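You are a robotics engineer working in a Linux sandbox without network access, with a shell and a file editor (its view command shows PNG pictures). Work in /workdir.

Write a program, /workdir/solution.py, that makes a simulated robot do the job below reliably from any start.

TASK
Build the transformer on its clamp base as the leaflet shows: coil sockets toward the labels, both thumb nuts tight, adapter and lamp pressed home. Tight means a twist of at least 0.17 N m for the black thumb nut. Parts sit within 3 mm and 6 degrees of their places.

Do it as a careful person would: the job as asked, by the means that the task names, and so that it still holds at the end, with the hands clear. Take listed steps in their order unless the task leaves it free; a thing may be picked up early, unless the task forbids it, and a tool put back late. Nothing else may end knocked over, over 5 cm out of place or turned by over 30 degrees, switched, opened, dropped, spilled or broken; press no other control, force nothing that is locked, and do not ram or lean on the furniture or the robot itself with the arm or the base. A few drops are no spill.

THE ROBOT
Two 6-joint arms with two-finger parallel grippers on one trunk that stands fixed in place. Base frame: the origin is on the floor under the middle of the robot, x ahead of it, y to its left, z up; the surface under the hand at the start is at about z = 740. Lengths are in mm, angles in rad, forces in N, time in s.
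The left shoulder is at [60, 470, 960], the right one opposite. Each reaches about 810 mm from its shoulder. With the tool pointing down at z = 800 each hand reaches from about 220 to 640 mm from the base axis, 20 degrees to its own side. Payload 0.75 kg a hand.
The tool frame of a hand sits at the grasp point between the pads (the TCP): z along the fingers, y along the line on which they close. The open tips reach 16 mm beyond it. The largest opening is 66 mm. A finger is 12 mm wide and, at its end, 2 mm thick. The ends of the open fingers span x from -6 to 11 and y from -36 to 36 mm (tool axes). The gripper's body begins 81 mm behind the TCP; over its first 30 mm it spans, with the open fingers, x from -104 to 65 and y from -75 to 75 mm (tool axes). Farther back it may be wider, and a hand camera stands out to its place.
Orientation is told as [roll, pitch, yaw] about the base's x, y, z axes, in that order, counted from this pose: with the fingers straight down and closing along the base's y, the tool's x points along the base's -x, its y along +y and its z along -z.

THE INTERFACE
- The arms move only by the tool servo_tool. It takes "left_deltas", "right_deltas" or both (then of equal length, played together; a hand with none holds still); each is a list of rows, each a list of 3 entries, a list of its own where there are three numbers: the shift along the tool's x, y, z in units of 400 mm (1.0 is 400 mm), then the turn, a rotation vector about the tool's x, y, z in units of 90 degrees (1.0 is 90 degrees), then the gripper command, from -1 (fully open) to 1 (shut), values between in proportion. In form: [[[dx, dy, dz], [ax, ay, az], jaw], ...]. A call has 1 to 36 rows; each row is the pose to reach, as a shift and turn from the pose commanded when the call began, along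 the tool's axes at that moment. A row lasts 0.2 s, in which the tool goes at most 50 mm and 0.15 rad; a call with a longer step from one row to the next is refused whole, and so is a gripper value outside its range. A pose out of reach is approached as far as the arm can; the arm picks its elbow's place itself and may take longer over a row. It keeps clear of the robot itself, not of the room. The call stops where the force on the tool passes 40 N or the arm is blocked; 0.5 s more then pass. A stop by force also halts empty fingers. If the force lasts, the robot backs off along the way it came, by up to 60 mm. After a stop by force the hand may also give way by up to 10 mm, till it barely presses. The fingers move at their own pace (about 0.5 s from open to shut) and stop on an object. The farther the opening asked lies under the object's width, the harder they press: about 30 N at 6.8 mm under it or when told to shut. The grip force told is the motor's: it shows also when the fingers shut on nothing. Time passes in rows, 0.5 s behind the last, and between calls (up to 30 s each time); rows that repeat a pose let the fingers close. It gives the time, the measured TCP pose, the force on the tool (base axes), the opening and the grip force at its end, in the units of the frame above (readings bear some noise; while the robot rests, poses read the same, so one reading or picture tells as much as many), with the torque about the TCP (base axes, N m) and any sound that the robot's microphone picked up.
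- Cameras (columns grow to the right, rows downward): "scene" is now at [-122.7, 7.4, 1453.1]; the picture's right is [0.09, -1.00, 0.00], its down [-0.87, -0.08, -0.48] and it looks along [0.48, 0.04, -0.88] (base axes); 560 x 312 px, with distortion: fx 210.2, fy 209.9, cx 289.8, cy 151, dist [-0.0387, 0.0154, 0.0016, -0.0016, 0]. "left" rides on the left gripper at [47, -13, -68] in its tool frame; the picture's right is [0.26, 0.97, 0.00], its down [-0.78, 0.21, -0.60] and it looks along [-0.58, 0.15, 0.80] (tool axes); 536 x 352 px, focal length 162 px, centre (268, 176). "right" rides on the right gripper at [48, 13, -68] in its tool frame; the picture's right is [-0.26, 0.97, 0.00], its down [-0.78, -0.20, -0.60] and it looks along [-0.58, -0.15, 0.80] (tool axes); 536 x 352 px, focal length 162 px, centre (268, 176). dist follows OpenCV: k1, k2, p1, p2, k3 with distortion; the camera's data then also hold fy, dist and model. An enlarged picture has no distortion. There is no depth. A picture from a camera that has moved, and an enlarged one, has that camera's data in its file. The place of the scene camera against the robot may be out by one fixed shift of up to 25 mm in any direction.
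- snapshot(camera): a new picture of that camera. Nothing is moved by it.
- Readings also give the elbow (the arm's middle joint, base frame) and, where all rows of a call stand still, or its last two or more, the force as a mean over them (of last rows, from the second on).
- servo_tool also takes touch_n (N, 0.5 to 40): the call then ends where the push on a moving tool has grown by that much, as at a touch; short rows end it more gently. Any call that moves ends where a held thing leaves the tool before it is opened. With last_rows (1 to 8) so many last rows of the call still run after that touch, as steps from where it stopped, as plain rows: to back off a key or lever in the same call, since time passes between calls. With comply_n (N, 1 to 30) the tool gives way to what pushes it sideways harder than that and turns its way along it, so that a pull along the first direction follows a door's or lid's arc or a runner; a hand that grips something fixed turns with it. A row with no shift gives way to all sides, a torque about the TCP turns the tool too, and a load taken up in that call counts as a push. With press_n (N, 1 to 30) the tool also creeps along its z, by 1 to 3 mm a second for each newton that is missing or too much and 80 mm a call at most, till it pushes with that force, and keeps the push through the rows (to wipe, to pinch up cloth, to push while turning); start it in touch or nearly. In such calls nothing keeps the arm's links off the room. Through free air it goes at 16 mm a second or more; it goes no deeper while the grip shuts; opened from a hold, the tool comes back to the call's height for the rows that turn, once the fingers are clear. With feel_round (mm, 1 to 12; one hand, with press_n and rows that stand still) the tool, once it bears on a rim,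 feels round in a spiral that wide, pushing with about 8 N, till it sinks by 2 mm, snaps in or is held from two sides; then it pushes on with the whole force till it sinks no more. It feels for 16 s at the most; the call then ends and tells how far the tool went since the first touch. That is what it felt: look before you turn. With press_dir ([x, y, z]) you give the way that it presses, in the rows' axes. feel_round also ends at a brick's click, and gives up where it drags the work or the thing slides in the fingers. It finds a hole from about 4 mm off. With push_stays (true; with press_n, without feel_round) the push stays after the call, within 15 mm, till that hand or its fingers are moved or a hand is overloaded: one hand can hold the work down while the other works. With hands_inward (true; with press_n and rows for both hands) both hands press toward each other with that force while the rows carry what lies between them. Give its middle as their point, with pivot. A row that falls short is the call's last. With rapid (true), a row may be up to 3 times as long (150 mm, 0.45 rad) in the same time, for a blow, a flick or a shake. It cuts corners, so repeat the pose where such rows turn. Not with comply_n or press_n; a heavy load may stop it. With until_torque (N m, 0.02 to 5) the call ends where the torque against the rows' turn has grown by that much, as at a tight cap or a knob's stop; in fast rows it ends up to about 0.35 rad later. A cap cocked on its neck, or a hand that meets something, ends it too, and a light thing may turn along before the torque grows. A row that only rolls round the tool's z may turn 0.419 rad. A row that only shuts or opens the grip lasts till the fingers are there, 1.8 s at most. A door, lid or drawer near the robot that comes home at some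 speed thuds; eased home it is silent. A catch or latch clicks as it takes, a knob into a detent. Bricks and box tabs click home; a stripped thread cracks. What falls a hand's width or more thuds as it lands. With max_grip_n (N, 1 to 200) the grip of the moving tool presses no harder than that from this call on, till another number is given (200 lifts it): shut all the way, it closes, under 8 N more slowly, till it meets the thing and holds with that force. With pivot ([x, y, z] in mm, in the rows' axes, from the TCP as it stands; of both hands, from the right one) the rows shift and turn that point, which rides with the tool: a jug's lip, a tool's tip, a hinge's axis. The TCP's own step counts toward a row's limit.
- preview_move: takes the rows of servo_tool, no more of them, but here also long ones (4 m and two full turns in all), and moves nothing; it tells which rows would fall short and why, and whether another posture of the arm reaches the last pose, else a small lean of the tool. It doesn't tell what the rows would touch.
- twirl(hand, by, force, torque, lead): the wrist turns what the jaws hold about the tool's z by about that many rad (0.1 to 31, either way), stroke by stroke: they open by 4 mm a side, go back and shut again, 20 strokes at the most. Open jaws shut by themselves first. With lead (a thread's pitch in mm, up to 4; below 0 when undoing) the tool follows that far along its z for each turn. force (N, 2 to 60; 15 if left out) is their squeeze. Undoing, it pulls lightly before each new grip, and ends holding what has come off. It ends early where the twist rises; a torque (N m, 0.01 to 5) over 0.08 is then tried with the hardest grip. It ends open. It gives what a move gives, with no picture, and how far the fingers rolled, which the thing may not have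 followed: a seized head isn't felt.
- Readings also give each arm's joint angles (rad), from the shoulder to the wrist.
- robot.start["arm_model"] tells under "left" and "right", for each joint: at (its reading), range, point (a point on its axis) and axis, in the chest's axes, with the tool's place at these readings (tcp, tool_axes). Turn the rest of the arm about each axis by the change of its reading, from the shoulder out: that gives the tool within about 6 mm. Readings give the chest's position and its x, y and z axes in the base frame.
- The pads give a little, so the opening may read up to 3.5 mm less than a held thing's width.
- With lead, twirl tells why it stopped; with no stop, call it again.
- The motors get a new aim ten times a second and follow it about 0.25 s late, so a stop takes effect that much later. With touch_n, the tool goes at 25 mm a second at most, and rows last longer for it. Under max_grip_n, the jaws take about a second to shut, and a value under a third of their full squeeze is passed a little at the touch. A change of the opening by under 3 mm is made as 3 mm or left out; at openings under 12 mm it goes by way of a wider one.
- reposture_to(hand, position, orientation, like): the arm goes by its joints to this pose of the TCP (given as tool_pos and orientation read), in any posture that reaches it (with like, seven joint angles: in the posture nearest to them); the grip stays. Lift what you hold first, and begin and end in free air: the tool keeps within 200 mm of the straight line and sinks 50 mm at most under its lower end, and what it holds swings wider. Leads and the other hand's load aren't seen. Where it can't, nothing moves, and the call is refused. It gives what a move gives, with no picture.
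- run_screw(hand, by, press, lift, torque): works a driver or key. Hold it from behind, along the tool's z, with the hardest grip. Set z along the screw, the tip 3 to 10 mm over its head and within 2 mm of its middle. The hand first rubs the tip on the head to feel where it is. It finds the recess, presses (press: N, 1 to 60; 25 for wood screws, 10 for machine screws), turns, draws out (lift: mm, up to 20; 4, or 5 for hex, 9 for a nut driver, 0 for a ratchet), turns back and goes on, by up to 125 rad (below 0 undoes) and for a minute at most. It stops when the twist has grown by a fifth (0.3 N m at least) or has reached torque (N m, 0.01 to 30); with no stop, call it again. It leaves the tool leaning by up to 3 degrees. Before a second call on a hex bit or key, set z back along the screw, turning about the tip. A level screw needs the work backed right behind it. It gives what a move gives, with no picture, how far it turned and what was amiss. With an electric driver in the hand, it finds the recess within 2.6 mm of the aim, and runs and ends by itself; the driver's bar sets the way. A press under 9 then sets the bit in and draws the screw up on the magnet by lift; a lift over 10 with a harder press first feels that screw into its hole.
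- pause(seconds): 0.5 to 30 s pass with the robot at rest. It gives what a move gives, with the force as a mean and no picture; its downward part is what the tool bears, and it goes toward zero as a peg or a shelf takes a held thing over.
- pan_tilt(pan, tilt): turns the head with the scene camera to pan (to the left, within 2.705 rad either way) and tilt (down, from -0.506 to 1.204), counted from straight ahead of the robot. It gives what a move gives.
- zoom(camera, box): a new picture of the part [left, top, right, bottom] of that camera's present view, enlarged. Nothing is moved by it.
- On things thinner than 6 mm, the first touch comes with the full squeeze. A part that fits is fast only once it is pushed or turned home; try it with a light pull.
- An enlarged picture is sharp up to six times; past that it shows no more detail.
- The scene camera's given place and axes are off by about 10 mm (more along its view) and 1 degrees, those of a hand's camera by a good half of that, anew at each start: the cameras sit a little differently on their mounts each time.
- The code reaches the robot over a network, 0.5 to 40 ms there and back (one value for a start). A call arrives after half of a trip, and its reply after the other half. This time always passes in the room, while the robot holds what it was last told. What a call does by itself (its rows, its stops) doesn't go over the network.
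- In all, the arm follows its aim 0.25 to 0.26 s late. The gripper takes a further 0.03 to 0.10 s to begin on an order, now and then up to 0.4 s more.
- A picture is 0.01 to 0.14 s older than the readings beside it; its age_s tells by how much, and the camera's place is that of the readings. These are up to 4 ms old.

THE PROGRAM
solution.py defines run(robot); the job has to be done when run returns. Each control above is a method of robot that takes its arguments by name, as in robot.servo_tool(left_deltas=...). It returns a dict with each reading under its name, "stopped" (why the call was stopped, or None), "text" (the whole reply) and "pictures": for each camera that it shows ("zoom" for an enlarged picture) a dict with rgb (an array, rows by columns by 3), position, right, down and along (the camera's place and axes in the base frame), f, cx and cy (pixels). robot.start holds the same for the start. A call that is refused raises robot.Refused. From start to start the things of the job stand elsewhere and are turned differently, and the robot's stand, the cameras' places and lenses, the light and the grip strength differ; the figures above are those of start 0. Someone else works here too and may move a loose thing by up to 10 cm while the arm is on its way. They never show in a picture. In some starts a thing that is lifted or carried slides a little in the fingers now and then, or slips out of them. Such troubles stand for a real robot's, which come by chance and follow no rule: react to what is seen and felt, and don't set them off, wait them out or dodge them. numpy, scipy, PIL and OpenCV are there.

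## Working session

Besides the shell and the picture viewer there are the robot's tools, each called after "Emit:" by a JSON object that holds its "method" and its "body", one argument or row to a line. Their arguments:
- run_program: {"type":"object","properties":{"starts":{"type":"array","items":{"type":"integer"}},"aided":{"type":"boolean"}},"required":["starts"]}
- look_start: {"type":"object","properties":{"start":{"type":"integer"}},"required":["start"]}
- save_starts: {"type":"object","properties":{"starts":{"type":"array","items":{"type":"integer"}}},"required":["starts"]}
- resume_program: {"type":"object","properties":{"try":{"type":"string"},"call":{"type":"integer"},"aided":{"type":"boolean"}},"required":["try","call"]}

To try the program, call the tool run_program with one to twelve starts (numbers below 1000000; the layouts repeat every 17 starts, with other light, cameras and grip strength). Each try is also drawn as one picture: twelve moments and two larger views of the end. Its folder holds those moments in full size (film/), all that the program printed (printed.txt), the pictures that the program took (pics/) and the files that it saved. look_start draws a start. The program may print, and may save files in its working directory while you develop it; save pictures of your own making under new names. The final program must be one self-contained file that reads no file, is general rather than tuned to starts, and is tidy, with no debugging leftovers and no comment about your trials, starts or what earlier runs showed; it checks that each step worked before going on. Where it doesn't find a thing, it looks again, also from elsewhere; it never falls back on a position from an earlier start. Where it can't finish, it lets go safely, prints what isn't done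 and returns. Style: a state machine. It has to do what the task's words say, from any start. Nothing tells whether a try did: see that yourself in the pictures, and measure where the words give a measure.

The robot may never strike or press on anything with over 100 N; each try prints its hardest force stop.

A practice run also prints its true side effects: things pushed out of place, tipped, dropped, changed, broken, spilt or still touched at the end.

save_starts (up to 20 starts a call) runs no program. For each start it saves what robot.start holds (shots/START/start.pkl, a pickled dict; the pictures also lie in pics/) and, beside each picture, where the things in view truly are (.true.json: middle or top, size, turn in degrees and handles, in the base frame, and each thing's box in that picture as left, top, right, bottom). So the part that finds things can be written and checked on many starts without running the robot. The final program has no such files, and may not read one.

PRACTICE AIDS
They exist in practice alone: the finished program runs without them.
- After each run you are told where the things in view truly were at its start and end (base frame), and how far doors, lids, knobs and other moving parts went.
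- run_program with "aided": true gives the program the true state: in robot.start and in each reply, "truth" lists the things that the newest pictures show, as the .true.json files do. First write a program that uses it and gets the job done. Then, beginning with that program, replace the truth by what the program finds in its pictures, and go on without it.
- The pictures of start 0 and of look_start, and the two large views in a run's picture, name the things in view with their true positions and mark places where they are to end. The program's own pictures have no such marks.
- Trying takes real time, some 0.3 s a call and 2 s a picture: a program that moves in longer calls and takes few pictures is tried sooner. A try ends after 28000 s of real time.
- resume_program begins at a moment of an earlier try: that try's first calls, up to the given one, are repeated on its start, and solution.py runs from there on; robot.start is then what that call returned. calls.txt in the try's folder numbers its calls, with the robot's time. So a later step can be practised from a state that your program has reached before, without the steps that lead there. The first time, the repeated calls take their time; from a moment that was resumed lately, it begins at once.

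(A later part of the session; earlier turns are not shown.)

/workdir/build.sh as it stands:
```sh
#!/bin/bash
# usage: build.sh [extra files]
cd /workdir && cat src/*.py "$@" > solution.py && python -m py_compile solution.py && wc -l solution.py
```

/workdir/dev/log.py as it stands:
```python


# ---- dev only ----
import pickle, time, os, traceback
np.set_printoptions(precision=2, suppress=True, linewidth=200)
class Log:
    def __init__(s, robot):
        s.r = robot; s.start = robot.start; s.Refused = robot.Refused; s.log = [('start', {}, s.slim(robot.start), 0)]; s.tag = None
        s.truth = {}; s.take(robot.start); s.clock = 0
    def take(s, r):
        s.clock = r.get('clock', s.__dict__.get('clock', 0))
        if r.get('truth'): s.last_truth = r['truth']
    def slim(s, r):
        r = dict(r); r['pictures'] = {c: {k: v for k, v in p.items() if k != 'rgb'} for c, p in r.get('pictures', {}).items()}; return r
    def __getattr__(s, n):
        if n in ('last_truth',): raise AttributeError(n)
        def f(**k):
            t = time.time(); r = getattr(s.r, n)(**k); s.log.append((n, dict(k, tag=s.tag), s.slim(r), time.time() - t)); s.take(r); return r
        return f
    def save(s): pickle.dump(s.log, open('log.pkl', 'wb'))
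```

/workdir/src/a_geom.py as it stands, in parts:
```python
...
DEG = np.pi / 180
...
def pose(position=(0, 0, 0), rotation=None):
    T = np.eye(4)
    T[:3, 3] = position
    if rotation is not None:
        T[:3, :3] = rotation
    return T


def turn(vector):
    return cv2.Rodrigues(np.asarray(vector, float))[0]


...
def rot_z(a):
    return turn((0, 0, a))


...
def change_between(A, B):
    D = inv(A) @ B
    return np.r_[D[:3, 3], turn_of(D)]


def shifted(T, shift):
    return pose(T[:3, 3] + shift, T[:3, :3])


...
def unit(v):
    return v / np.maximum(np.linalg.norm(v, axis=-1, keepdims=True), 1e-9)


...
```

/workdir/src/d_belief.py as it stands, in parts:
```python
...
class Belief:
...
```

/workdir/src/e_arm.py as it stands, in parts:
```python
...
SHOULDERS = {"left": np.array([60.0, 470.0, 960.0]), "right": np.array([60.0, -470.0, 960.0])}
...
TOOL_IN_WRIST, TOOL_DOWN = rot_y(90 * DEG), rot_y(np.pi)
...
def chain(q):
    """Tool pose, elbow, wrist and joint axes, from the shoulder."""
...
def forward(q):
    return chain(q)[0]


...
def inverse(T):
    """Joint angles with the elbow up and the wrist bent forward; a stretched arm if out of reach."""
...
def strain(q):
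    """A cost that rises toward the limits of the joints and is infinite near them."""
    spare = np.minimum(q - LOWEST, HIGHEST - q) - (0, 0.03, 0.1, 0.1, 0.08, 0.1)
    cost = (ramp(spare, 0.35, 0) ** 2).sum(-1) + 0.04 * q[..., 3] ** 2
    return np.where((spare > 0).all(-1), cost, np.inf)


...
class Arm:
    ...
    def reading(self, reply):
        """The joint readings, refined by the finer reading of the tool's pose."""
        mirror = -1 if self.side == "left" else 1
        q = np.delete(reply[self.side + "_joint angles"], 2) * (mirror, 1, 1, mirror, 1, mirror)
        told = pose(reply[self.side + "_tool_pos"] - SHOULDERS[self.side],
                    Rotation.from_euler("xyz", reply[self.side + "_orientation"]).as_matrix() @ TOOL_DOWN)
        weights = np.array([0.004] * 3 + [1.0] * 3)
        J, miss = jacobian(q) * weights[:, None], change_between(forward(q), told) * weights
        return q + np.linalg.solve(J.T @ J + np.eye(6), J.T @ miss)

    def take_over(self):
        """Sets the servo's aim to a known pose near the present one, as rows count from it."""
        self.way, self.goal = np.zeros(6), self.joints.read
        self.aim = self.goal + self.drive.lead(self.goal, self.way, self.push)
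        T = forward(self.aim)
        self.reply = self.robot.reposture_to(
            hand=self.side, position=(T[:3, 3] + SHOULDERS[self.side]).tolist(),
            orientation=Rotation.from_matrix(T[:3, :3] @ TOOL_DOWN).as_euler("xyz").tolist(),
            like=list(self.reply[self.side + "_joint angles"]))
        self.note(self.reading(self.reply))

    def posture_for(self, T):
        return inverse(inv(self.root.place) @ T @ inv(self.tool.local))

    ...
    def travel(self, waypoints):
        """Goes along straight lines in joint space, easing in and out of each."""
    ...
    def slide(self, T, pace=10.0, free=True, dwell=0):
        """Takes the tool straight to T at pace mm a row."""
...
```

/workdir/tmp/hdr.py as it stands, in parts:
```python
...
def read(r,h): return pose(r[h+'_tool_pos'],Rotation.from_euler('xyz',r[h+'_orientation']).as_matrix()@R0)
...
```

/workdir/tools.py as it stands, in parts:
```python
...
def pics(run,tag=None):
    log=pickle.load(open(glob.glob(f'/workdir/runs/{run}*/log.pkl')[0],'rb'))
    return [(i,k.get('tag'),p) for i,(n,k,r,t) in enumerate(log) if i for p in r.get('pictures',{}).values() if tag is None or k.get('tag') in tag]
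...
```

View /workdir/tmp/a.png

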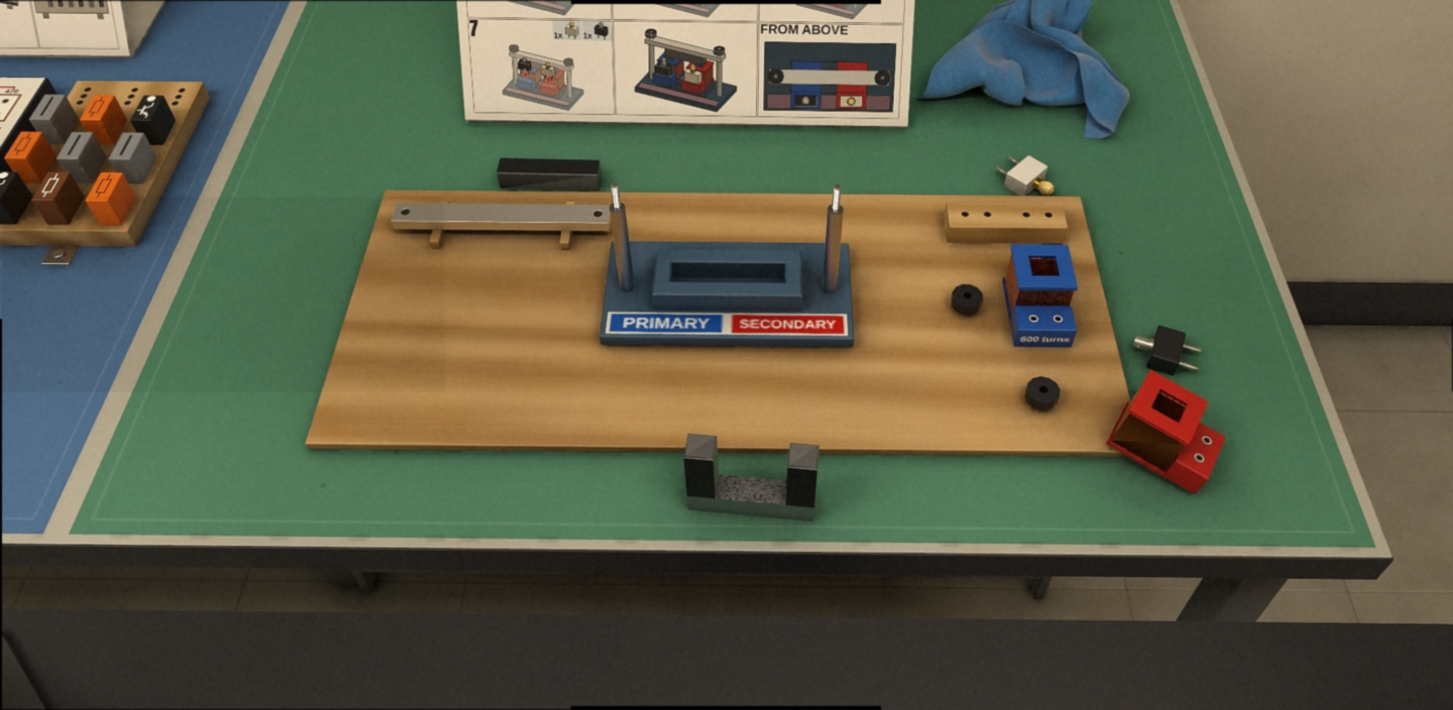

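Emit:
{"method": "run_program", "body": {
  "starts": [19,20,21,22,23,24,25,26],
  "aided": true
}}

```text
start 19: the program ran to its end; ended at 10 s after 15 calls; force stops 0; side effects: none; picture: runs/012_start19/film.png
truly, at the start (base frame, mm): horseshoe core middle [500.0, 215.0, 784.0], turned -90.0 degrees; iron yoke middle [323.0, 224.0, 750.0], turned -76.0 degrees; clamp bar middle [572.0, 215.0, 764.0], turned -90.0 degrees; blue coil middle [469.0, -227.0, 771.0], turned 136.0 degrees; red coil middle [635.0, -190.0, 768.0], turned 180.0 degrees; black thumb nut middle [353.0, -153.0, 756.0], turned 128.0 degrees; black thumb nut middle [384.0, -262.0, 756.0], turned -161.0 degrees; coax adapter middle [575.0, -241.0, 779.0], turned -90.0 degrees; white lamp module middle [647.0, -281.0, 748.0], turned -111.0 degrees; clamp base middle [495.0, 20.0, 813.0], turned -90.0 degrees; transformer kit board middle [485.0, 20.0, 754.0], turned -90.0 degrees
truly, at the end (base frame, mm): horseshoe core middle [500.0, 215.0, 784.0], turned -90.0 degrees; iron yoke middle [323.0, 224.0, 750.0], turned -76.0 degrees; clamp bar middle [572.0, 215.0, 764.0], turned -90.0 degrees; blue coil middle [469.0, -227.0, 771.0], turned 136.0 degrees; red coil middle [635.0, -190.0, 768.0], turned 180.0 degrees; black thumb nut middle [353.0, -153.0, 756.0], turned 128.0 degrees; black thumb nut middle [384.0, -262.0, 756.0], turned -161.0 degrees; coax adapter middle [575.0, -241.0, 779.0], turned -90.0 degrees; white lamp module middle [647.0, -281.0, 748.0], turned -111.0 degrees; orange resistor module middle [578.0, 548.0, 767.0], turned -90.0 degrees; brown resistor module middle [579.0, 593.0, 767.0], turned -90.0 degrees; transistor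 module middle [579.0, 638.0, 767.0], turned -90.0 degrees
left [0 0 0 0 0 0] [ 2 -8  4  2 -4  2]
right [-1  0  0  0  0  0] [  0 -12   7  -2  -4  -1]

start 20: the program ran to its end; ended at 10 s after 15 calls; force stops 0; side effects: none; picture: runs/012_start20/film.png
truly, at the start (base frame, mm): horseshoe core middle [613.0, -40.0, 750.0], turned -87.0 degrees; iron yoke middle [408.0, 176.0, 759.0], turned 161.0 degrees; clamp bar middle [522.0, 165.0, 764.0], turned -90.0 degrees; blue coil middle [432.0, -280.0, 771.0], turned -90.0 degrees; red coil middle [655.0, -188.0, 762.0], turned -157.0 degrees; black thumb nut middle [272.0, -159.0, 747.0], turned 11.0 degrees; black thumb nut middle [345.0, -270.0, 756.0], turned 90.0 degrees; coax adapter middle [370.0, -336.0, 757.0], turned -126.0 degrees; white lamp module middle [559.0, -206.0, 757.0], turned 77.0 degrees; clamp base middle [445.0, -30.0, 813.0], turned -90.0 degrees; transformer kit board middle [435.0, -30.0, 754.0], turned -90.0 degrees; blue cloth middle [764.0, -325.0, 763.0], its own corners [[787.0, -283.0, 741.0], [835.0, -395.0, 746.0], [657.0, -360.0, 741.0], [706.0, -201.0, 747.0]], 20% lying open; transformer leaflet middle [752.0, 125.0, 873.0], turned -86.0 degrees
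truly, at the end (base frame, mm): horseshoe core middle [613.0, -40.0, 750.0], turned -87.0 degrees; iron yoke middle [408.0, 176.0, 759.0], turned 161.0 degrees; clamp bar middle [522.0, 165.0, 764.0], turned -90.0 degrees; blue coil middle [432.0, -280.0, 771.0], turned -90.0 degrees; red coil middle [655.0, -188.0, 762.0], turned -157.0 degrees; black thumb nut middle [272.0, -159.0, 747.0], turned 11.0 degrees; black thumb nut middle [345.0, -270.0, 756.0], turned 90.0 degrees; coax adapter middle [370.0, -336.0, 757.0], turned -126.0 degrees; white lamp module middle [559.0, -206.0, 757.0], turned 77.0 degrees; orange resistor module middle [528.0, 498.0, 767.0], turned -90.0 degrees; brown resistor module middle [529.0, 543.0, 767.0], turned -90.0 degrees; transistor module middle [529.0, 588.0, 767.0], turned -90.0 degrees; link module middle [579.0, 498.0, 767.0], turned -90.0 degrees; link module middle [580.0, 543.0, 767.0], turned -90.0 degrees; orange resistor module middle [580.0, 588.0, 767.0], turned -90.0 degrees
left [0 0 0 2 2 0] [-4 -5 -3  3  1 -4]
right [ 0  0 -2  0  2  0] [  3 -11   0  -2  -2   1]

start 21: the program ran to its end; ended at 10 s after 15 calls; force stops 0; side effects: none; picture: runs/012_start21/film.png
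truly, at the start (base frame, mm): horseshoe core middle [617.0, 148.0, 750.0], turned 93.0 degrees; iron yoke middle [412.0, 285.0, 759.0], turned -108.0 degrees; clamp bar middle [522.0, 265.0, 764.0], turned -90.0 degrees; blue coil middle [432.0, -180.0, 771.0], turned -90.0 degrees; red coil middle [432.0, -95.0, 771.0], turned -90.0 degrees; black thumb nut middle [636.0, -120.0, 747.0], turned -30.0 degrees; black thumb nut middle [345.0, -170.0, 756.0], turned 90.0 degrees; coax adapter middle [461.0, -257.0, 753.0], turned -151.0 degrees; white lamp module middle [608.0, -199.0, 748.0], turned 150.0 degrees; clamp base middle [445.0, 70.0, 813.0], turned -90.0 degrees; transformer kit board middle [435.0, 70.0, 754.0], turned -90.0 degrees
truly, at the end (base frame, mm): horseshoe core middle [617.0, 148.0, 750.0], turned 93.0 degrees; iron yoke middle [412.0, 285.0, 759.0], turned -108.0 degrees; clamp bar middle [522.0, 265.0, 764.0], turned -90.0 degrees; blue coil middle [432.0, -180.0, 771.0], turned -90.0 degrees; red coil middle [432.0, -95.0, 771.0], turned -90.0 degrees; black thumb nut middle [636.0, -120.0, 747.0], turned -30.0 degrees; black thumb nut middle [345.0, -170.0, 756.0], turned 90.0 degrees; coax adapter middle [461.0, -257.0, 753.0], turned -151.0 degrees; white lamp module middle [608.0, -199.0, 748.0], turned 150.0 degrees; orange resistor module middle [528.0, 598.0, 767.0], turned -90.0 degrees; brown resistor module middle [529.0, 643.0, 767.0], turned -90.0 degrees; link module middle [579.0, 598.0, 767.0], turned -90.0 degrees; transistor module middle [529.0, 688.0, 767.0], turned -90.0 degrees; link module middle [580.0, 643.0, 767.0], turned -90.0 degrees
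left [ 0  0  0 -2  0 -1] [ 0 -6 -4  4 -2 -2]
right [ 0  0 -2  0  2  0] [ -2 -10   3   0  -6   2]

start 22: the program ran to its end; ended at 9 s after 15 calls; force stops 0; side effects: none; picture: runs/012_start22/film.png
truly, at the start (base frame, mm): horseshoe core middle [400.0, 315.0, 784.0], turned -90.0 degrees; iron yoke middle [275.0, 347.0, 759.0], turned 105.0 degrees; clamp bar middle [472.0, 315.0, 764.0], turned -90.0 degrees; blue coil middle [383.0, -130.0, 771.0], turned -90.0 degrees; red coil middle [383.0, -45.0, 771.0], turned -90.0 degrees; black thumb nut middle [504.0, -50.0, 756.0], turned 75.0 degrees; black thumb nut middle [295.0, -120.0, 756.0], turned 90.0 degrees; coax adapter middle [398.0, -233.0, 748.0], turned 82.0 degrees; white lamp module middle [450.0, -51.0, 757.0], turned -47.0 degrees; clamp base middle [395.0, 120.0, 813.0], turned -90.0 degrees; transformer kit board middle [385.0, 120.0, 754.0], turned -90.0 degrees; transformer leaflet middle [659.0, 282.0, 873.0], turned -84.0 degrees; orange resistor module middle [478.0, 648.0, 767.0], turned -90.0 degrees; link module middle [529.0, 648.0, 767.0], turned -90.0 degrees; transistor module middle [580.0, 648.0, 767.0], turned -90.0 degrees; brown resistor module middle [478.0, 693.0, 767.0], turned -90.0 degrees
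truly, at the end (base frame, mm): horseshoe core middle [400.0, 315.0, 784.0], turned -90.0 degrees; iron yoke middle [275.0, 347.0, 759.0], turned 105.0 degrees; clamp bar middle [472.0, 315.0, 764.0], turned -90.0 degrees; blue coil middle [383.0, -130.0, 771.0], turned -90.0 degrees; red coil middle [383.0, -45.0, 771.0], turned -90.0 degrees; black thumb nut middle [504.0, -50.0, 756.0], turned 75.0 degrees; black thumb nut middle [295.0, -120.0, 756.0], turned 90.0 degrees; coax adapter middle [398.0, -233.0, 748.0], turned 82.0 degrees; white lamp module middle [450.0, -51.0, 757.0], turned -47.0 degrees; orange resistor module middle [478.0, 648.0, 767.0], turned -90.0 degrees; brown resistor module middle [478.0, 693.0, 767.0], turned -90.0 degrees; link module middle [529.0, 648.0, 767.0], turned -90.0 degrees; link module middle [529.0, 693.0, 767.0], turned -90.0 degrees; transistor module middle [478.0, 738.0, 767.0], turned -90.0 degrees
left [ 0  0  0  1  0 -1] [ 0 -8  1 -3 -3 -1]
right [0 0 0 0 0 0] [ 4 -8  0 -3 -4  2]

start 23: the program ran to its end; ended at 10 s after 15 calls; force stops 0; side effects: none; picture: runs/012_start23/film.png
truly, at the start (base frame, mm): horseshoe core middle [431.0, 292.0, 784.0], turned 91.0 degrees; iron yoke middle [326.0, 249.0, 759.0], turned 22.0 degrees; clamp bar middle [522.0, 265.0, 764.0], turned -90.0 degrees; blue coil middle [432.0, -180.0, 771.0], turned -90.0 degrees; red coil middle [480.0, -94.0, 771.0], turned 178.0 degrees; black thumb nut middle [298.0, -296.0, 747.0], turned 159.0 degrees; black thumb nut middle [335.0, -213.0, 756.0], turned 73.0 degrees; coax adapter middle [509.0, -234.0, 757.0], turned 88.0 degrees; white lamp module middle [593.0, -123.0, 748.0], turned -164.0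 degrees; clamp base middle [445.0, 70.0, 813.0], turned -90.0 degrees; transformer kit board middle [435.0, 70.0, 754.0], turned -90.0 degrees; transformer leaflet middle [745.0, 170.0, 873.0], turned -90.0 degrees
truly, at the end (base frame, mm): horseshoe core middle [431.0, 292.0, 784.0], turned 91.0 degrees; iron yoke middle [326.0, 249.0, 759.0], turned 22.0 degrees; clamp bar middle [522.0, 265.0, 764.0], turned -90.0 degrees; blue coil middle [432.0, -180.0, 771.0], turned -90.0 degrees; red coil middle [480.0, -94.0, 771.0], turned 178.0 degrees; black thumb nut middle [298.0, -296.0, 747.0], turned 159.0 degrees; black thumb nut middle [335.0, -213.0, 756.0], turned 73.0 degrees; coax adapter middle [509.0, -234.0, 757.0], turned 88.0 degrees; white lamp module middle [593.0, -123.0, 748.0], turned -164.0 degrees; orange resistor module middle [528.0, 598.0, 767.0], turned -90.0 degrees; brown resistor module middle [529.0, 643.0, 767.0], turned -90.0 degrees; link module middle [579.0, 598.0, 767.0], turned -90.0 degrees; transistor module middle [529.0, 688.0, 767.0], turned -90.0 degrees; link module middle [580.0, 643.0, 767.0], turned -90.0 degrees
left [-1  0  0  0  1 -1] [-12 -10   4  -1  -4 -12]
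right [0 0 2 1 0 0] [-2 -8  5  2 -6 -3]

start 24: the program ran to its end; ended at 10 s after 15 calls; force stops 0; side effects: none; picture: runs/012_start24/film.png
truly, at the start (base frame, mm): horseshoe core middle [324.0, 245.0, 784.0], turned -14.0 degrees; iron yoke middle [273.0, 64.0, 750.0], turned 95.0 degrees; clamp bar middle [522.0, 265.0, 764.0], turned -90.0 degrees; blue coil middle [441.0, -156.0, 771.0], turned 86.0 degrees; red coil middle [432.0, -95.0, 771.0], turned -90.0 degrees; black thumb nut middle [569.0, -143.0, 756.0], turned 105.0 degrees; black thumb nut middle [345.0, -170.0, 756.0], turned 90.0 degrees; coax adapter middle [475.0, -288.0, 748.0], turned 170.0 degrees; white lamp module middle [602.0, -246.0, 748.0], turned 177.0 degrees; clamp base middle [445.0, 70.0, 813.0], turned -90.0 degrees; transformer kit board middle [435.0, 70.0, 754.0], turned -90.0 degrees
truly, at the end (base frame, mm): horseshoe core middle [324.0, 245.0, 784.0], turned -14.0 degrees; iron yoke middle [273.0, 64.0, 750.0], turned 95.0 degrees; clamp bar middle [522.0, 265.0, 764.0], turned -90.0 degrees; blue coil middle [441.0, -156.0, 771.0], turned 86.0 degrees; red coil middle [432.0, -95.0, 771.0], turned -90.0 degrees; black thumb nut middle [569.0, -143.0, 756.0], turned 105.0 degrees; black thumb nut middle [345.0, -170.0, 756.0], turned 90.0 degrees; coax adapter middle [475.0, -288.0, 748.0], turned 170.0 degrees; white lamp module middle [602.0, -246.0, 748.0], turned 177.0 degrees; orange resistor module middle [528.0, 598.0, 767.0], turned -90.0 degrees; brown resistor module middle [529.0, 643.0, 767.0], turned -90.0 degrees; link module middle [579.0, 598.0, 767.0], turned -90.0 degrees; transistor module middle [529.0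, 688.0, 767.0], turned -90.0 degrees; link module middle [580.0, 643.0, 767.0], turned -90.0 degrees
left [0 0 0 0 2 0] [ -8 -13   0  -2   7  -6]
right [ 0  0  0 -2 -3  0] [ -2 -17  13   0 -10   0]

start 25: the program ran to its end; ended at 9 s after 15 calls; force stops 0; side effects: none; picture: runs/012_start25/film.png
truly, at the start (base frame, mm): horseshoe core middle [452.0, 256.0, 784.0], turned 8.0 degrees; iron yoke middle [301.0, 202.0, 759.0], turned -106.0 degrees; clamp bar middle [522.0, 265.0, 764.0], turned -90.0 degrees; blue coil middle [412.0, -173.0, 771.0], turned 105.0 degrees; red coil middle [432.0, -95.0, 771.0], turned -90.0 degrees; black thumb nut middle [567.0, -92.0, 756.0], turned -164.0 degrees; black thumb nut middle [345.0, -170.0, 756.0], turned 90.0 degrees; coax adapter middle [461.0, -276.0, 748.0], turned -95.0 degrees; white lamp module middle [578.0, 51.0, 755.0], turned 2.0 degrees; clamp base middle [445.0, 70.0, 813.0], turned -90.0 degrees; transformer kit board middle [435.0, 70.0, 754.0], turned -90.0 degrees; transformer leaflet middle [731.0, 127.0, 873.0], turned -91.0 degrees
truly, at the end (base frame, mm): horseshoe core middle [452.0, 256.0, 784.0], turned 8.0 degrees; iron yoke middle [301.0, 202.0, 759.0], turned -106.0 degrees; clamp bar middle [522.0, 265.0, 764.0], turned -90.0 degrees; blue coil middle [412.0, -173.0, 771.0], turned 105.0 degrees; red coil middle [432.0, -95.0, 771.0], turned -90.0 degrees; black thumb nut middle [567.0, -92.0, 756.0], turned -164.0 degrees; black thumb nut middle [345.0, -170.0, 756.0], turned 90.0 degrees; coax adapter middle [461.0, -276.0, 748.0], turned -95.0 degrees; white lamp module middle [578.0, 51.0, 755.0], turned 2.0 degrees; orange resistor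 module middle [528.0, 598.0, 767.0], turned -90.0 degrees; brown resistor module middle [529.0, 643.0, 767.0], turned -90.0 degrees; link module middle [579.0, 598.0, 767.0], turned -90.0 degrees; transistor module middle [529.0, 688.0, 767.0], turned -90.0 degrees; link module middle [580.0, 643.0, 767.0], turned -90.0 degrees
left [0 0 0 0 0 0] [  2 -12  -3  -2   4   3]
right [ 0  0 -1  1  2  0] [ -3 -11   2   3  -1  -2]

start 26: the program ran to its end; ended at 10 s after 15 calls; force stops 0; side effects: none; picture: runs/012_start26/film.png
truly, at the start (base frame, mm): horseshoe core middle [450.0, 265.0, 784.0], turned -90.0 degrees; iron yoke middle [333.0, 288.0, 759.0], turned -32.0 degrees; clamp bar middle [522.0, 265.0, 764.0], turned -90.0 degrees; blue coil middle [432.0, -180.0, 771.0], turned -90.0 degrees; red coil middle [608.0, -130.0, 767.0], turned -79.0 degrees; black thumb nut middle [507.0, -92.0, 756.0], turned 82.0 degrees; black thumb nut middle [345.0, -170.0, 756.0], turned 90.0 degrees; coax adapter middle [533.0, -255.0, 751.0], turned -178.0 degrees; white lamp module middle [301.0, -214.0, 757.0], turned -65.0 degrees; clamp base middle [445.0, 70.0, 813.0], turned -90.0 degrees; transformer kit board middle [435.0, 70.0, 754.0], turned -90.0 degrees; blue cloth middle [764.0, -225.0, 763.0], its own corners [[787.0, -183.0, 741.0], [835.0, -295.0, 746.0], [657.0, -260.0, 741.0], [706.0, -101.0, 747.0]], 20% lying open; transformer leaflet middle [743.0, 153.0, 873.0], turned -90.0 degrees
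truly, at the end (base frame, mm): horseshoe core middle [450.0, 265.0, 784.0], turned -90.0 degrees; iron yoke middle [333.0, 288.0, 759.0], turned -32.0 degrees; clamp bar middle [522.0, 265.0, 764.0], turned -90.0 degrees; blue coil middle [432.0, -180.0, 771.0], turned -90.0 degrees; red coil middle [608.0, -130.0, 767.0], turned -79.0 degrees; black thumb nut middle [507.0, -92.0, 756.0], turned 82.0 degrees; black thumb nut middle [345.0, -170.0, 756.0], turned 90.0 degrees; coax adapter middle [533.0, -255.0, 751.0], turned -178.0 degrees; white lamp module middle [301.0, -214.0, 757.0], turned -65.0 degrees; orange resistor module middle [528.0, 598.0, 767.0], turned -90.0 degrees; brown resistor module middle [529.0, 643.0, 767.0], turned -90.0 degrees; link module middle [579.0, 598.0, 767.0], turned -90.0 degrees; transistor module middle [529.0, 688.0, 767.0], turned -90.0 degrees; link module middle [580.0, 643.0, 767.0], turned -90.0 degrees
left [ 0  0  0 -2  0  0] [ -2 -11   2   0  -3  -2]
right [ 0  0 -2 -1  1 -1] [ -2 -12   5  -2  -6   0]
```

Emit:
{"method": "run_program", "body": {
  "starts": [27,28,29,30,31,32,33],
  "aided": true
}}

```text
start 27: the program ran to its end; ended at 10 s after 15 calls; force stops 0; side effects: none; picture: runs/013_start27/film.png
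truly, at the start (base frame, mm): horseshoe core middle [634.0, 253.0, 775.0], turned 89.0 degrees; iron yoke middle [490.0, 316.0, 759.0], turned 33.0 degrees; clamp bar middle [572.0, 315.0, 764.0], turned -90.0 degrees; blue coil middle [477.0, -127.0, 771.0], turned 2.0 degrees; red coil middle [483.0, -45.0, 771.0], turned -90.0 degrees; black thumb nut middle [365.0, -62.0, 756.0], turned 45.0 degrees; black thumb nut middle [407.0, -110.0, 756.0], turned -18.0 degrees; coax adapter middle [490.0, -188.0, 757.0], turned 165.0 degrees; white lamp module middle [633.0, -94.0, 754.0], turned -20.0 degrees; clamp base middle [495.0, 120.0, 813.0], turned -90.0 degrees; transformer kit board middle [485.0, 120.0, 754.0], turned -90.0 degrees
truly, at the end (base frame, mm): horseshoe core middle [634.0, 253.0, 775.0], turned 89.0 degrees; iron yoke middle [490.0, 316.0, 759.0], turned 33.0 degrees; clamp bar middle [572.0, 315.0, 764.0], turned -90.0 degrees; blue coil middle [477.0, -127.0, 771.0], turned 2.0 degrees; red coil middle [483.0, -45.0, 771.0], turned -90.0 degrees; black thumb nut middle [365.0, -62.0, 756.0], turned 45.0 degrees; black thumb nut middle [407.0, -110.0, 756.0], turned -18.0 degrees; coax adapter middle [490.0, -188.0, 757.0], turned 165.0 degrees; white lamp module middle [633.0, -94.0, 754.0], turned -20.0 degrees; orange resistor module middle [578.0, 648.0, 767.0], turned -90.0 degrees
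left [1 0 0 0 0 0] [ 1 -8  0  3 -1  3]
right [ 0 -1  0  1  1  0] [  3 -10   1  -5  -1   2]

start 28: the program ran to its end; ended at 9 s after 15 calls; force stops 0; side effects: none; picture: runs/013_start28/film.png
truly, at the start (base frame, mm): horseshoe core middle [566.0, 278.0, 784.0], turned 85.0 degrees; iron yoke middle [303.0, 257.0, 759.0], turned 114.0 degrees; clamp bar middle [522.0, 265.0, 764.0], turned -90.0 degrees; blue coil middle [433.0, -180.0, 771.0], turned -90.0 degrees; red coil middle [592.0, -210.0, 767.0], turned -9.0 degrees; black thumb nut middle [301.0, -154.0, 756.0], turned 17.0 degrees; black thumb nut middle [345.0, -170.0, 756.0], turned 90.0 degrees; coax adapter middle [503.0, -276.0, 748.0], turned -116.0 degrees; white lamp module middle [568.0, 136.0, 757.0], turned -77.0 degrees; clamp base middle [445.0, 70.0, 813.0], turned -90.0 degrees; transformer kit board middle [435.0, 70.0, 754.0], turned -90.0 degrees; transformer leaflet middle [723.0, 115.0, 873.0], turned -90.0 degrees; orange resistor module middle [528.0, 598.0, 767.0], turned -90.0 degrees
truly, at the end (base frame, mm): horseshoe core middle [566.0, 278.0, 784.0], turned 85.0 degrees; iron yoke middle [303.0, 257.0, 759.0], turned 114.0 degrees; clamp bar middle [522.0, 265.0, 764.0], turned -90.0 degrees; blue coil middle [433.0, -180.0, 771.0], turned -90.0 degrees; red coil middle [592.0, -210.0, 767.0], turned -9.0 degrees; black thumb nut middle [301.0, -154.0, 756.0], turned 17.0 degrees; black thumb nut middle [345.0, -170.0, 756.0], turned 90.0 degrees; coax adapter middle [503.0, -276.0, 748.0], turned -116.0 degrees; white lamp module middle [568.0, 136.0, 757.0], turned -77.0 degrees; orange resistor module middle [528.0, 598.0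, 767.0], turned -90.0 degrees; brown resistor module middle [529.0, 643.0, 767.0], turned -90.0 degrees; link module middle [579.0, 598.0, 767.0], turned -90.0 degrees; transistor module middle [529.0, 688.0, 767.0], turned -90.0 degrees; link module middle [580.0, 643.0, 767.0], turned -90.0 degrees
left [0 0 0 0 0 0] [-4 -8 -1  3 -3 -4]
right [ 0 -1  3 -1 -2  0] [-12 -10   3   3  -1 -10]

start 29: the program ran to its end; ended at 10 s after 15 calls; force stops 0; side effects: none; picture: runs/013_start29/film.png
truly, at the start (base frame, mm): horseshoe core middle [471.0, 265.0, 784.0], turned -94.0 degrees; iron yoke middle [375.0, 265.0, 759.0], turned -90.0 degrees; clamp bar middle [522.0, 265.0, 764.0], turned -90.0 degrees; blue coil middle [433.0, -180.0, 771.0], turned -90.0 degrees; red coil middle [474.0, -95.0, 771.0], turned -91.0 degrees; black thumb nut middle [632.0, -120.0, 747.0], turned -166.0 degrees; black thumb nut middle [345.0, -170.0, 756.0], turned 90.0 degrees; coax adapter middle [382.0, -263.0, 748.0], turned -110.0 degrees; white lamp module middle [592.0, -173.0, 748.0], turned 177.0 degrees; clamp base middle [445.0, 70.0, 813.0], turned -90.0 degrees; transformer kit board middle [435.0, 70.0, 754.0], turned -90.0 degrees
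truly, at the end (base frame, mm): horseshoe core middle [471.0, 265.0, 784.0], turned -94.0 degrees; iron yoke middle [375.0, 265.0, 759.0], turned -90.0 degrees; clamp bar middle [522.0, 265.0, 764.0], turned -90.0 degrees; blue coil middle [433.0, -180.0, 771.0], turned -90.0 degrees; red coil middle [474.0, -95.0, 771.0], turned -91.0 degrees; black thumb nut middle [632.0, -120.0, 747.0], turned -166.0 degrees; black thumb nut middle [345.0, -170.0, 756.0], turned 90.0 degrees; coax adapter middle [382.0, -263.0, 748.0], turned -110.0 degrees; white lamp module middle [592.0, -173.0, 748.0], turned 177.0 degrees; orange resistor module middle [528.0, 598.0, 767.0], turned -90.0 degrees; brown resistor module middle [529.0, 643.0, 767.0], turned -90.0 degrees; link module middle [579.0, 598.0, 767.0], turned -90.0 degrees; transistor module middle [529.0, 688.0, 767.0], turned -90.0 degrees; link module middle [580.0, 643.0, 767.0], turned -90.0 degrees
left [0 0 0 1 0 1] [ -2 -10  -1  -2   2  -5]
right [0 0 0 2 0 0] [  4 -10   3   0  -6   5]

start 30: the program ran to its end; ended at 9 s after 15 calls; force stops 0; side effects: none; picture: runs/013_start30/film.png
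truly, at the start (base frame, mm): horseshoe core middle [450.0, 265.0, 784.0], turned -90.0 degrees; iron yoke middle [314.0, 242.0, 759.0], turned 110.0 degrees; clamp bar middle [522.0, 265.0, 764.0], turned -90.0 degrees; blue coil middle [417.0, -158.0, 771.0], turned 5.0 degrees; red coil middle [541.0, -272.0, 767.0], turned 150.0 degrees; black thumb nut middle [626.0, -100.0, 747.0], turned -115.0 degrees; black thumb nut middle [345.0, -170.0, 756.0], turned 90.0 degrees; coax adapter middle [389.0, -257.0, 750.0], turned -173.0 degrees; white lamp module middle [489.0, -115.0, 757.0], turned 109.0 degrees; clamp base middle [445.0, 70.0, 813.0], turned -90.0 degrees; transformer kit board middle [435.0, 70.0, 754.0], turned -90.0 degrees
truly, at the end (base frame, mm): horseshoe core middle [450.0, 265.0, 784.0], turned -90.0 degrees; iron yoke middle [314.0, 242.0, 759.0], turned 110.0 degrees; clamp bar middle [522.0, 265.0, 764.0], turned -90.0 degrees; blue coil middle [417.0, -158.0, 771.0], turned 5.0 degrees; red coil middle [541.0, -272.0, 767.0], turned 150.0 degrees; black thumb nut middle [626.0, -100.0, 747.0], turned -115.0 degrees; black thumb nut middle [345.0, -170.0, 756.0], turned 90.0 degrees; coax adapter middle [389.0, -257.0, 750.0], turned -173.0 degrees; white lamp module middle [489.0, -115.0, 757.0], turned 109.0 degrees; orange resistor module middle [528.0, 598.0, 767.0], turned -90.0 degrees; brown resistor module middle [529.0, 643.0, 767.0], turned -90.0 degrees; link module middle [579.0, 598.0, 767.0], turned -90.0 degrees; transistor module middle [529.0, 688.0, 767.0], turned -90.0 degrees; link module middle [580.0, 643.0, 767.0], turned -90.0 degrees
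left [0 0 0 0 1 0] [  3  -7   9   4 -10   0]
right [ 0  0  0  2 -1  0] [ -5 -12   8   2 -11  -3]

start 31: the program ran to its end; ended at 9 s after 15 calls; force stops 0; side effects: none; picture: runs/013_start31/film.png
truly, at the start (base frame, mm): horseshoe core middle [305.0, 121.0, 784.0], turned -93.0 degrees; iron yoke middle [598.0, 86.0, 750.0], turned -94.0 degrees; clamp bar middle [522.0, 165.0, 764.0], turned -90.0 degrees; blue coil middle [433.0, -280.0, 771.0], turned -90.0 degrees; red coil middle [590.0, -309.0, 768.0], turned 56.0 degrees; black thumb nut middle [304.0, -27.0, 756.0], turned -131.0 degrees; black thumb nut middle [345.0, -270.0, 756.0], turned 90.0 degrees; coax adapter middle [475.0, -353.0, 754.0], turned 137.0 degrees; white lamp module middle [289.0, -279.0, 754.0], turned 126.0 degrees; clamp base middle [445.0, -30.0, 813.0], turned -90.0 degrees; transformer kit board middle [435.0, -30.0, 754.0], turned -90.0 degrees; transformer leaflet middle [727.0, 92.0, 873.0], turned -89.0 degrees
truly, at the end (base frame, mm): horseshoe core middle [305.0, 121.0, 784.0], turned -93.0 degrees; iron yoke middle [598.0, 86.0, 750.0], turned -94.0 degrees; clamp bar middle [522.0, 165.0, 764.0], turned -90.0 degrees; blue coil middle [433.0, -280.0, 771.0], turned -90.0 degrees; red coil middle [590.0, -309.0, 768.0], turned 56.0 degrees; black thumb nut middle [304.0, -27.0, 756.0], turned -131.0 degrees; black thumb nut middle [345.0, -270.0, 756.0], turned 90.0 degrees; coax adapter middle [475.0, -353.0, 754.0], turned 137.0 degrees; white lamp module middle [289.0, -279.0, 754.0], turned 126.0 degrees; orange resistor module middle [528.0, 498.0, 767.0], turned -90.0 degrees; brown resistor module middle [528.0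, 543.0, 767.0], turned -90.0 degrees; transistor module middle [528.0, 588.0, 767.0], turned -90.0 degrees; link module middle [579.0, 498.0, 767.0], turned -90.0 degrees; link module middle [579.0, 543.0, 767.0], turned -90.0 degrees; orange resistor module middle [579.0, 588.0, 767.0], turned -90.0 degrees
left [ 0  0  0 -1  0  0] [-1 -6 -2  4 -3 -3]
right [-1  0  0  3  0  0] [ 3 -7  0 -1 -4  3]

start 32: the program ran to its end; ended at 10 s after 15 calls; force stops 0; side effects: none; picture: runs/013_start32/film.png
truly, at the start (base frame, mm): horseshoe core middle [620.0, 308.0, 750.0], turned 87.0 degrees; iron yoke middle [397.0, 285.0, 759.0], turned -73.0 degrees; clamp bar middle [522.0, 265.0, 764.0], turned -90.0 degrees; blue coil middle [411.0, -174.0, 771.0], turned -98.0 degrees; red coil middle [362.0, -91.0, 771.0], turned -82.0 degrees; black thumb nut middle [302.0, 156.0, 756.0], turned 57.0 degrees; black thumb nut middle [332.0, -260.0, 747.0], turned 123.0 degrees; coax adapter middle [431.0, -250.0, 754.0], turned -14.0 degrees; white lamp module middle [600.0, -170.0, 748.0], turned -3.0 degrees; clamp base middle [445.0, 70.0, 813.0], turned -90.0 degrees; transformer kit board middle [435.0, 70.0, 754.0], turned -90.0 degrees
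truly, at the end (base frame, mm): horseshoe core middle [620.0, 308.0, 750.0], turned 87.0 degrees; iron yoke middle [397.0, 285.0, 759.0], turned -73.0 degrees; clamp bar middle [522.0, 265.0, 764.0], turned -90.0 degrees; blue coil middle [411.0, -174.0, 771.0], turned -98.0 degrees; red coil middle [362.0, -91.0, 771.0], turned -82.0 degrees; black thumb nut middle [302.0, 156.0, 756.0], turned 57.0 degrees; black thumb nut middle [332.0, -260.0, 747.0], turned 123.0 degrees; coax adapter middle [431.0, -250.0, 754.0], turned -14.0 degrees; white lamp module middle [600.0, -170.0, 748.0], turned -3.0 degrees; orange resistor module middle [528.0, 598.0, 767.0], turned -90.0 degrees; brown resistor module middle [528.0, 643.0, 767.0], turned -90.0 degrees; link module middle [579.0, 598.0, 767.0], turned -90.0 degrees; transistor module middle [528.0, 688.0, 767.0], turned -90.0 degrees; link module middle [579.0, 643.0, 767.0], turned -90.0 degrees
left [0 0 0 0 1 0] [ 0 -6 -5  0  4  1]
right [ 0  0 -1 -1 -3  0] [  2 -13   7   0  -1   0]

start 33: the program ran to its end; ended at 10 s after 15 calls; force stops 0; side effects: none; picture: runs/013_start33/film.png
truly, at the start (base frame, mm): horseshoe core middle [524.0, 212.0, 784.0], turned 106.0 degrees; iron yoke middle [397.0, 241.0, 759.0], turned -172.0 degrees; clamp bar middle [572.0, 215.0, 764.0], turned -90.0 degrees; blue coil middle [448.0, -210.0, 771.0], turned -33.0 degrees; red coil middle [636.0, -240.0, 769.0], turned 127.0 degrees; black thumb nut middle [313.0, -326.0, 747.0], turned -161.0 degrees; black thumb nut middle [382.0, -238.0, 756.0], turned -93.0 degrees; coax adapter middle [552.0, -302.0, 754.0], turned 40.0 degrees; white lamp module middle [616.0, -316.0, 748.0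], turned 75.0 degrees; clamp base middle [495.0, 20.0, 813.0], turned -90.0 degrees; transformer kit board middle [485.0, 20.0, 754.0], turned -90.0 degrees; transformer leaflet middle [747.0, 175.0, 873.0], turned -93.0 degrees
truly, at the end (base frame, mm): horseshoe core middle [524.0, 212.0, 784.0], turned 106.0 degrees; iron yoke middle [397.0, 241.0, 759.0], turned -172.0 degrees; clamp bar middle [572.0, 215.0, 764.0], turned -90.0 degrees; blue coil middle [448.0, -210.0, 771.0], turned -33.0 degrees; red coil middle [636.0, -240.0, 769.0], turned 127.0 degrees; black thumb nut middle [313.0, -326.0, 747.0], turned -161.0 degrees; black thumb nut middle [382.0, -238.0, 756.0], turned -93.0 degrees; coax adapter middle [552.0, -302.0, 754.0], turned 40.0 degrees; white lamp module middle [616.0, -316.0, 748.0], turned 75.0 degrees; orange resistor module middle [578.0, 548.0, 767.0], turned -90.0 degrees; brown resistor module middle [579.0, 593.0, 767.0], turned -90.0 degrees; transistor module middle [579.0, 638.0, 767.0], turned -90.0 degrees
left [ 0  0  0 -2  2  0] [ -5 -12   4   2  -5  -5]
right [-1  0  2  3 -1  0] [  0 -10   1  -5  -3   0]
```

```bash
cd /workdir && cat > tmp/lib.py <<'E'
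import sys,time,pickle,glob,json; sys.path.insert(0,'/workdir')
for f in sorted(glob.glob('/workdir/src/*.py')): exec(compile(open(f).read(),f,'exec'))
from tools import *
np.set_printoptions(precision=2,suppress=True,linewidth=200)
def load(run): return pickle.load(open(glob.glob(f'/workdir/runs/{run}*/log.pkl')[0],'rb'))
def told(r,h): return pose(np.array(r[h+'_tool_pos'])-SHOULDERS[h],Rotation.from_euler('xyz',r[h+'_orientation']).as_matrix()@TOOL_DOWN)
def qread(r,h):
    m=-1 if h=='left' else 1
    return np.delete(r[h+'_joint angles'],2)*(m,1,1,m,1,m)
E
python - <<'E'
exec(open('/workdir/tmp/lib.py').read())
res={k:[] for k in 'ab'}
for d in sorted(glob.glob('runs/01[23]_*')):
    log=pickle.load(open(d+'/log.pkl','rb'))
    for i,h in ((1,'left'),(3,'right')):
        k,r=log[i][1:3]; k2,r2=log[i+1][1:3]
        row=k2[h+'_deltas'][-1]; D=pose(np.array(row[0])*400,turn(np.array(row[1])*90*DEG))
        A=pose(np.array(k['position'])-SHOULDERS[h],Rotation.from_euler('xyz',k['orientation']).as_matrix()@TOOL_DOWN)
        for n,T in (('a',A),('b',told(r,h))):
            res[n].append((inverse(T@D)-qread(r2,h))*1000*(1 if h=='left' else np.array([-1,1,1,-1,1,-1])))
        if d[-2:] in('23','28','24'): print(d,h,change_between(forward(qread(r,h)),told(r,h))*[1,1,1,1e3,1e3,1e3],res['a'][-1],res['b'][-1])
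for n in res: print(n,np.mean(res[n],0),np.std(res[n],0))
E
```

```text
runs/012_start23 left [ 0.04  0.23 -0.06  0.05 -1.66 -1.97] [ -9.   -26.16   6.77   1.    -0.41  -9.  ] [-13.84 -21.95   9.99   7.6   -0.28 -13.52]
runs/012_start23 right [-0.17 -0.49 -0.47  0.2  -1.98  1.05] [  5.   -24.16   8.77   1.    -1.41   5.  ] [ -4.53 -20.57   8.4   10.64   0.58  -3.94]
runs/012_start24 left [ 0.68  0.42  0.36 -1.03  0.02 -0.24] [ -4.   -29.16   3.77   1.     3.59  -4.  ] [-11.14 -27.48   7.61   9.52   2.71 -10.99]
runs/012_start24 right [-0.01 -0.22  0.24 -0.8  -1.17  1.69] [  5.   -33.16  15.77   3.    -5.41   3.  ] [ -2.35 -29.78  16.54  12.53   0.05  -4.3 ]
runs/013_start28 left [ 0.46  0.49 -0.08  0.48 -0.51 -2.22] [  0.   -24.16   1.77  -0.     1.59  -2.  ] [ -4.02 -20.86   5.6    5.84   2.73  -6.53]
runs/013_start28 right [ 0.32 -0.39  0.35  0.69  0.2   1.2 ] [ 15.   -26.16   5.77  -0.    -5.41  13.  ] [  7.16 -22.62   6.83   7.68  -2.81   5.26]
a [  2.3  -25.86   5.37   0.57  -1.98   1.43] [4.2  2.79 4.05 1.87 4.29 3.85]
b [ -4.54 -22.51   7.25   8.62  -0.57  -5.15] [4.37 2.91 3.89 3.7  4.21 4.12]
```

```bash
cd /workdir && python - <<'E'
exec(open('/workdir/tmp/lib.py').read())
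for run in ('007_start3','007_start10','009_start0'):
  try: log=load(run)
  except Exception as e: print(e); continue
  st=log[0][2]; print(run)
  for h in ('left','right'):
    C=pose(told(st,h)[:3,3]+(0,0,4),TOOL_DOWN); out=[]
    for n,k,r,t in log[1:]:
        if n=='reposture_to': break
        if n=='servo_tool' and h+'_deltas' in k:
            row=k[h+'_deltas'][-1]; C=C@pose(np.array(row[0])*400,turn(np.array(row[1])*90*DEG))
            out.append(((inverse(C)-qread(r,h))*1000).round().astype(int))
    print(h,*out[:12])
E
cat runs/012_start23/calls.txt | head -8 | cut -c1-300
```

```text
007_start3
left [  9 -23  19   1  -8   8] [  1   4   0  -1 -16  -6] [  1   4   0  -1 -15  -6] [  1   4   0  -1 -15  -6]
right [-10 -22   4   1   1  -8]
007_start10
left [  1 -23   8   2   5  -1] [ -4   6 -17  -1   0  -7] [ -4   6 -15  -1  -3  -7] [ -4   6 -17  -1   0  -7]
right [ -2 -19   9  -1   1   0]
list index out of range
1 0.8 s reposture_to
2 3.5 s servo_tool
3 4.3 s reposture_to
4 8.0 s servo_tool
5 9.2 s pan_tilt
6 9.2 s snapshot
7 9.3 s zoom
8 9.3 s zoom
```

```bash
cd /workdir && cat > exp/e7.py <<'E'
def run(robot):
    rb = Log(robot); rec = []
    try:
        B = Belief(); arms = [Arm(rb, h, B) for h in ('left', 'right')]
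        park = lambda a: a.posture_for(pose((300, SHOULDERS[a.side][1], 1080), TOOL_DOWN))
        for a in arms:
            a.take_over(); a.travel([park(a)])
        rng = np.random.default_rng(int(abs(rb.start['left_tool_pos'][0]) * 10))
        for a in arms:
            s = 1 if a.side == 'left' else -1; n = 0
            def keep(kind, q0): rec.append(dict(side=a.side, kind=kind, aim=a.aim.copy(), goal=a.goal.copy(), way=a.way.copy(), read=a.reading(a.reply), est=a.joints.read.copy(), q0=q0, learned=a.drive.learned.copy(), force=a.reply[a.side + '_ft_force']))
            while n < 12:
                ax = rng.uniform(0, 6.28)
                T = pose((rng.uniform(300, 500), s * rng.uniform(-30, 380), rng.uniform(960, 1000)), turn(rng.uniform(0, 0.8) * np.array([np.cos(ax), np.sin(ax), 0])) @ rot_z(rng.uniform(-2, 2)) @ TOOL_DOWN)
                q = a.posture_for(T)
                if not np.isfinite(strain(q)) or chain(q)[2][0] > 440: continue
                n += 1; q0 = a.joints.read.copy(); a.travel([q]); keep('long', q0)
                for k in range(5):
                    q0 = a.joints.read.copy(); a.slide(shifted(a.place, unit(rng.normal(size=3)) * (20 if k == 0 else rng.uniform(0.5, 3))), dwell=1); keep('mid' if k == 0 else 'short', q0)
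            a.travel([park(a)])
    finally:
        rb.save(); pickle.dump(rec, open('rec.pkl', 'wb'))
E
./build.sh dev/log.py exp/e7.py
```

```text
1323 solution.py
```

Emit:
{"method": "run_program", "body": {
  "starts": [23,28],
  "aided": true
}}

```text
start 23: the program crashed; ended at 128 s after 85 calls; force stops 0; side effects: none; picture: runs/014_start23/film.png
truly, at the start (base frame, mm): horseshoe core middle [431.0, 292.0, 784.0], turned 91.0 degrees; iron yoke middle [326.0, 249.0, 759.0], turned 22.0 degrees; clamp bar middle [522.0, 265.0, 764.0], turned -90.0 degrees; blue coil middle [432.0, -180.0, 771.0], turned -90.0 degrees; red coil middle [480.0, -94.0, 771.0], turned 178.0 degrees; black thumb nut middle [298.0, -296.0, 747.0], turned 159.0 degrees; black thumb nut middle [335.0, -213.0, 756.0], turned 73.0 degrees; coax adapter middle [509.0, -234.0, 757.0], turned 88.0 degrees; white lamp module middle [593.0, -123.0, 748.0], turned -164.0 degrees; clamp base middle [445.0, 70.0, 813.0], turned -90.0 degrees; transformer kit board middle [435.0, 70.0, 754.0], turned -90.0 degrees; transformer leaflet middle [745.0, 170.0, 873.0], turned -90.0 degrees
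truly, at the end (base frame, mm): horseshoe core middle [431.0, 292.0, 784.0], turned 91.0 degrees; iron yoke middle [326.0, 249.0, 759.0], turned 22.0 degrees; clamp bar middle [522.0, 265.0, 764.0], turned -90.0 degrees; blue coil middle [432.0, -180.0, 771.0], turned -90.0 degrees; red coil middle [480.0, -94.0, 771.0], turned 178.0 degrees; black thumb nut middle [298.0, -296.0, 747.0], turned 159.0 degrees; black thumb nut middle [335.0, -213.0, 756.0], turned 73.0 degrees; coax adapter middle [509.0, -234.0, 757.0], turned 88.0 degrees; white lamp module middle [593.0, -123.0, 748.0], turned -164.0 degrees; clamp base middle [445.0, 70.0, 813.0], turned -90.0 degrees; transformer kit board middle [435.0, 70.0, 754.0], turned -90.0 degrees; orange resistor module middle [528.0, 598.0, 767.0], turned -90.0 degrees; transformer leaflet middle [745.0, 170.0, 873.0], turned -90.0 degrees; brown resistor module middle [529.0, 643.0, 767.0], turned -90.0 degrees; link module middle [579.0, 598.0, 767.0], turned -90.0 degrees; transistor module middle [529.0, 688.0, 767.0], turned -90.0 degrees
Traceback (most recent call last):
  File "solution.py", line 1320, in run
    q0 = a.joints.read.copy(); a.slide(shifted(a.place, unit(rng.normal(size=3)) * (20 if k == 0 else rng.uniform(0.5, 3))), dwell=1); keep('mid' if k == 0 else 'short', q0)
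                               ~~~~~~~^^^^^^^^^^^^^^^^^^^^^^^^^^^^^^^^^^^^^^^^^^^^^^^^^^^^^^^^^^^^^^^^^^^^^^^^^^^^^^^^^^^^^^^^^^^^^^^
  File "solution.py", line 918, in slide
    raise Setback(f"the {self.side} arm cannot reach")
<run_path>.Setback: the right arm cannot reach

start 28: the program ran to its end; ended at 218 s after 150 calls; force stops 0; side effects: none; picture: runs/014_start28/film.png
truly, at the start (base frame, mm): horseshoe core middle [566.0, 278.0, 784.0], turned 85.0 degrees; iron yoke middle [303.0, 257.0, 759.0], turned 114.0 degrees; clamp bar middle [522.0, 265.0, 764.0], turned -90.0 degrees; blue coil middle [433.0, -180.0, 771.0], turned -90.0 degrees; red coil middle [592.0, -210.0, 767.0], turned -9.0 degrees; black thumb nut middle [301.0, -154.0, 756.0], turned 17.0 degrees; black thumb nut middle [345.0, -170.0, 756.0], turned 90.0 degrees; coax adapter middle [503.0, -276.0, 748.0], turned -116.0 degrees; white lamp module middle [568.0, 136.0, 757.0], turned -77.0 degrees; clamp base middle [445.0, 70.0, 813.0], turned -90.0 degrees; transformer kit board middle [435.0, 70.0, 754.0], turned -90.0 degrees; transformer leaflet middle [723.0, 115.0, 873.0], turned -90.0 degrees; orange resistor module middle [528.0, 598.0, 767.0], turned -90.0 degrees
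truly, at the end (base frame, mm): horseshoe core middle [566.0, 278.0, 784.0], turned 85.0 degrees; iron yoke middle [303.0, 257.0, 759.0], turned 114.0 degrees; clamp bar middle [522.0, 265.0, 764.0], turned -90.0 degrees; blue coil middle [433.0, -180.0, 771.0], turned -90.0 degrees; red coil middle [592.0, -210.0, 767.0], turned -9.0 degrees; black thumb nut middle [301.0, -154.0, 756.0], turned 17.0 degrees; black thumb nut middle [345.0, -170.0, 756.0], turned 90.0 degrees; coax adapter middle [503.0, -276.0, 748.0], turned -116.0 degrees; white lamp module middle [568.0, 136.0, 757.0], turned -77.0 degrees; orange resistor module middle [528.0, 598.0, 767.0], turned -90.0 degrees; brown resistor module middle [529.0, 643.0, 767.0], turned -90.0 degrees; link module middle [579.0, 598.0, 767.0], turned -90.0 degrees; transistor module middle [529.0, 688.0, 767.0], turned -90.0 degrees
```

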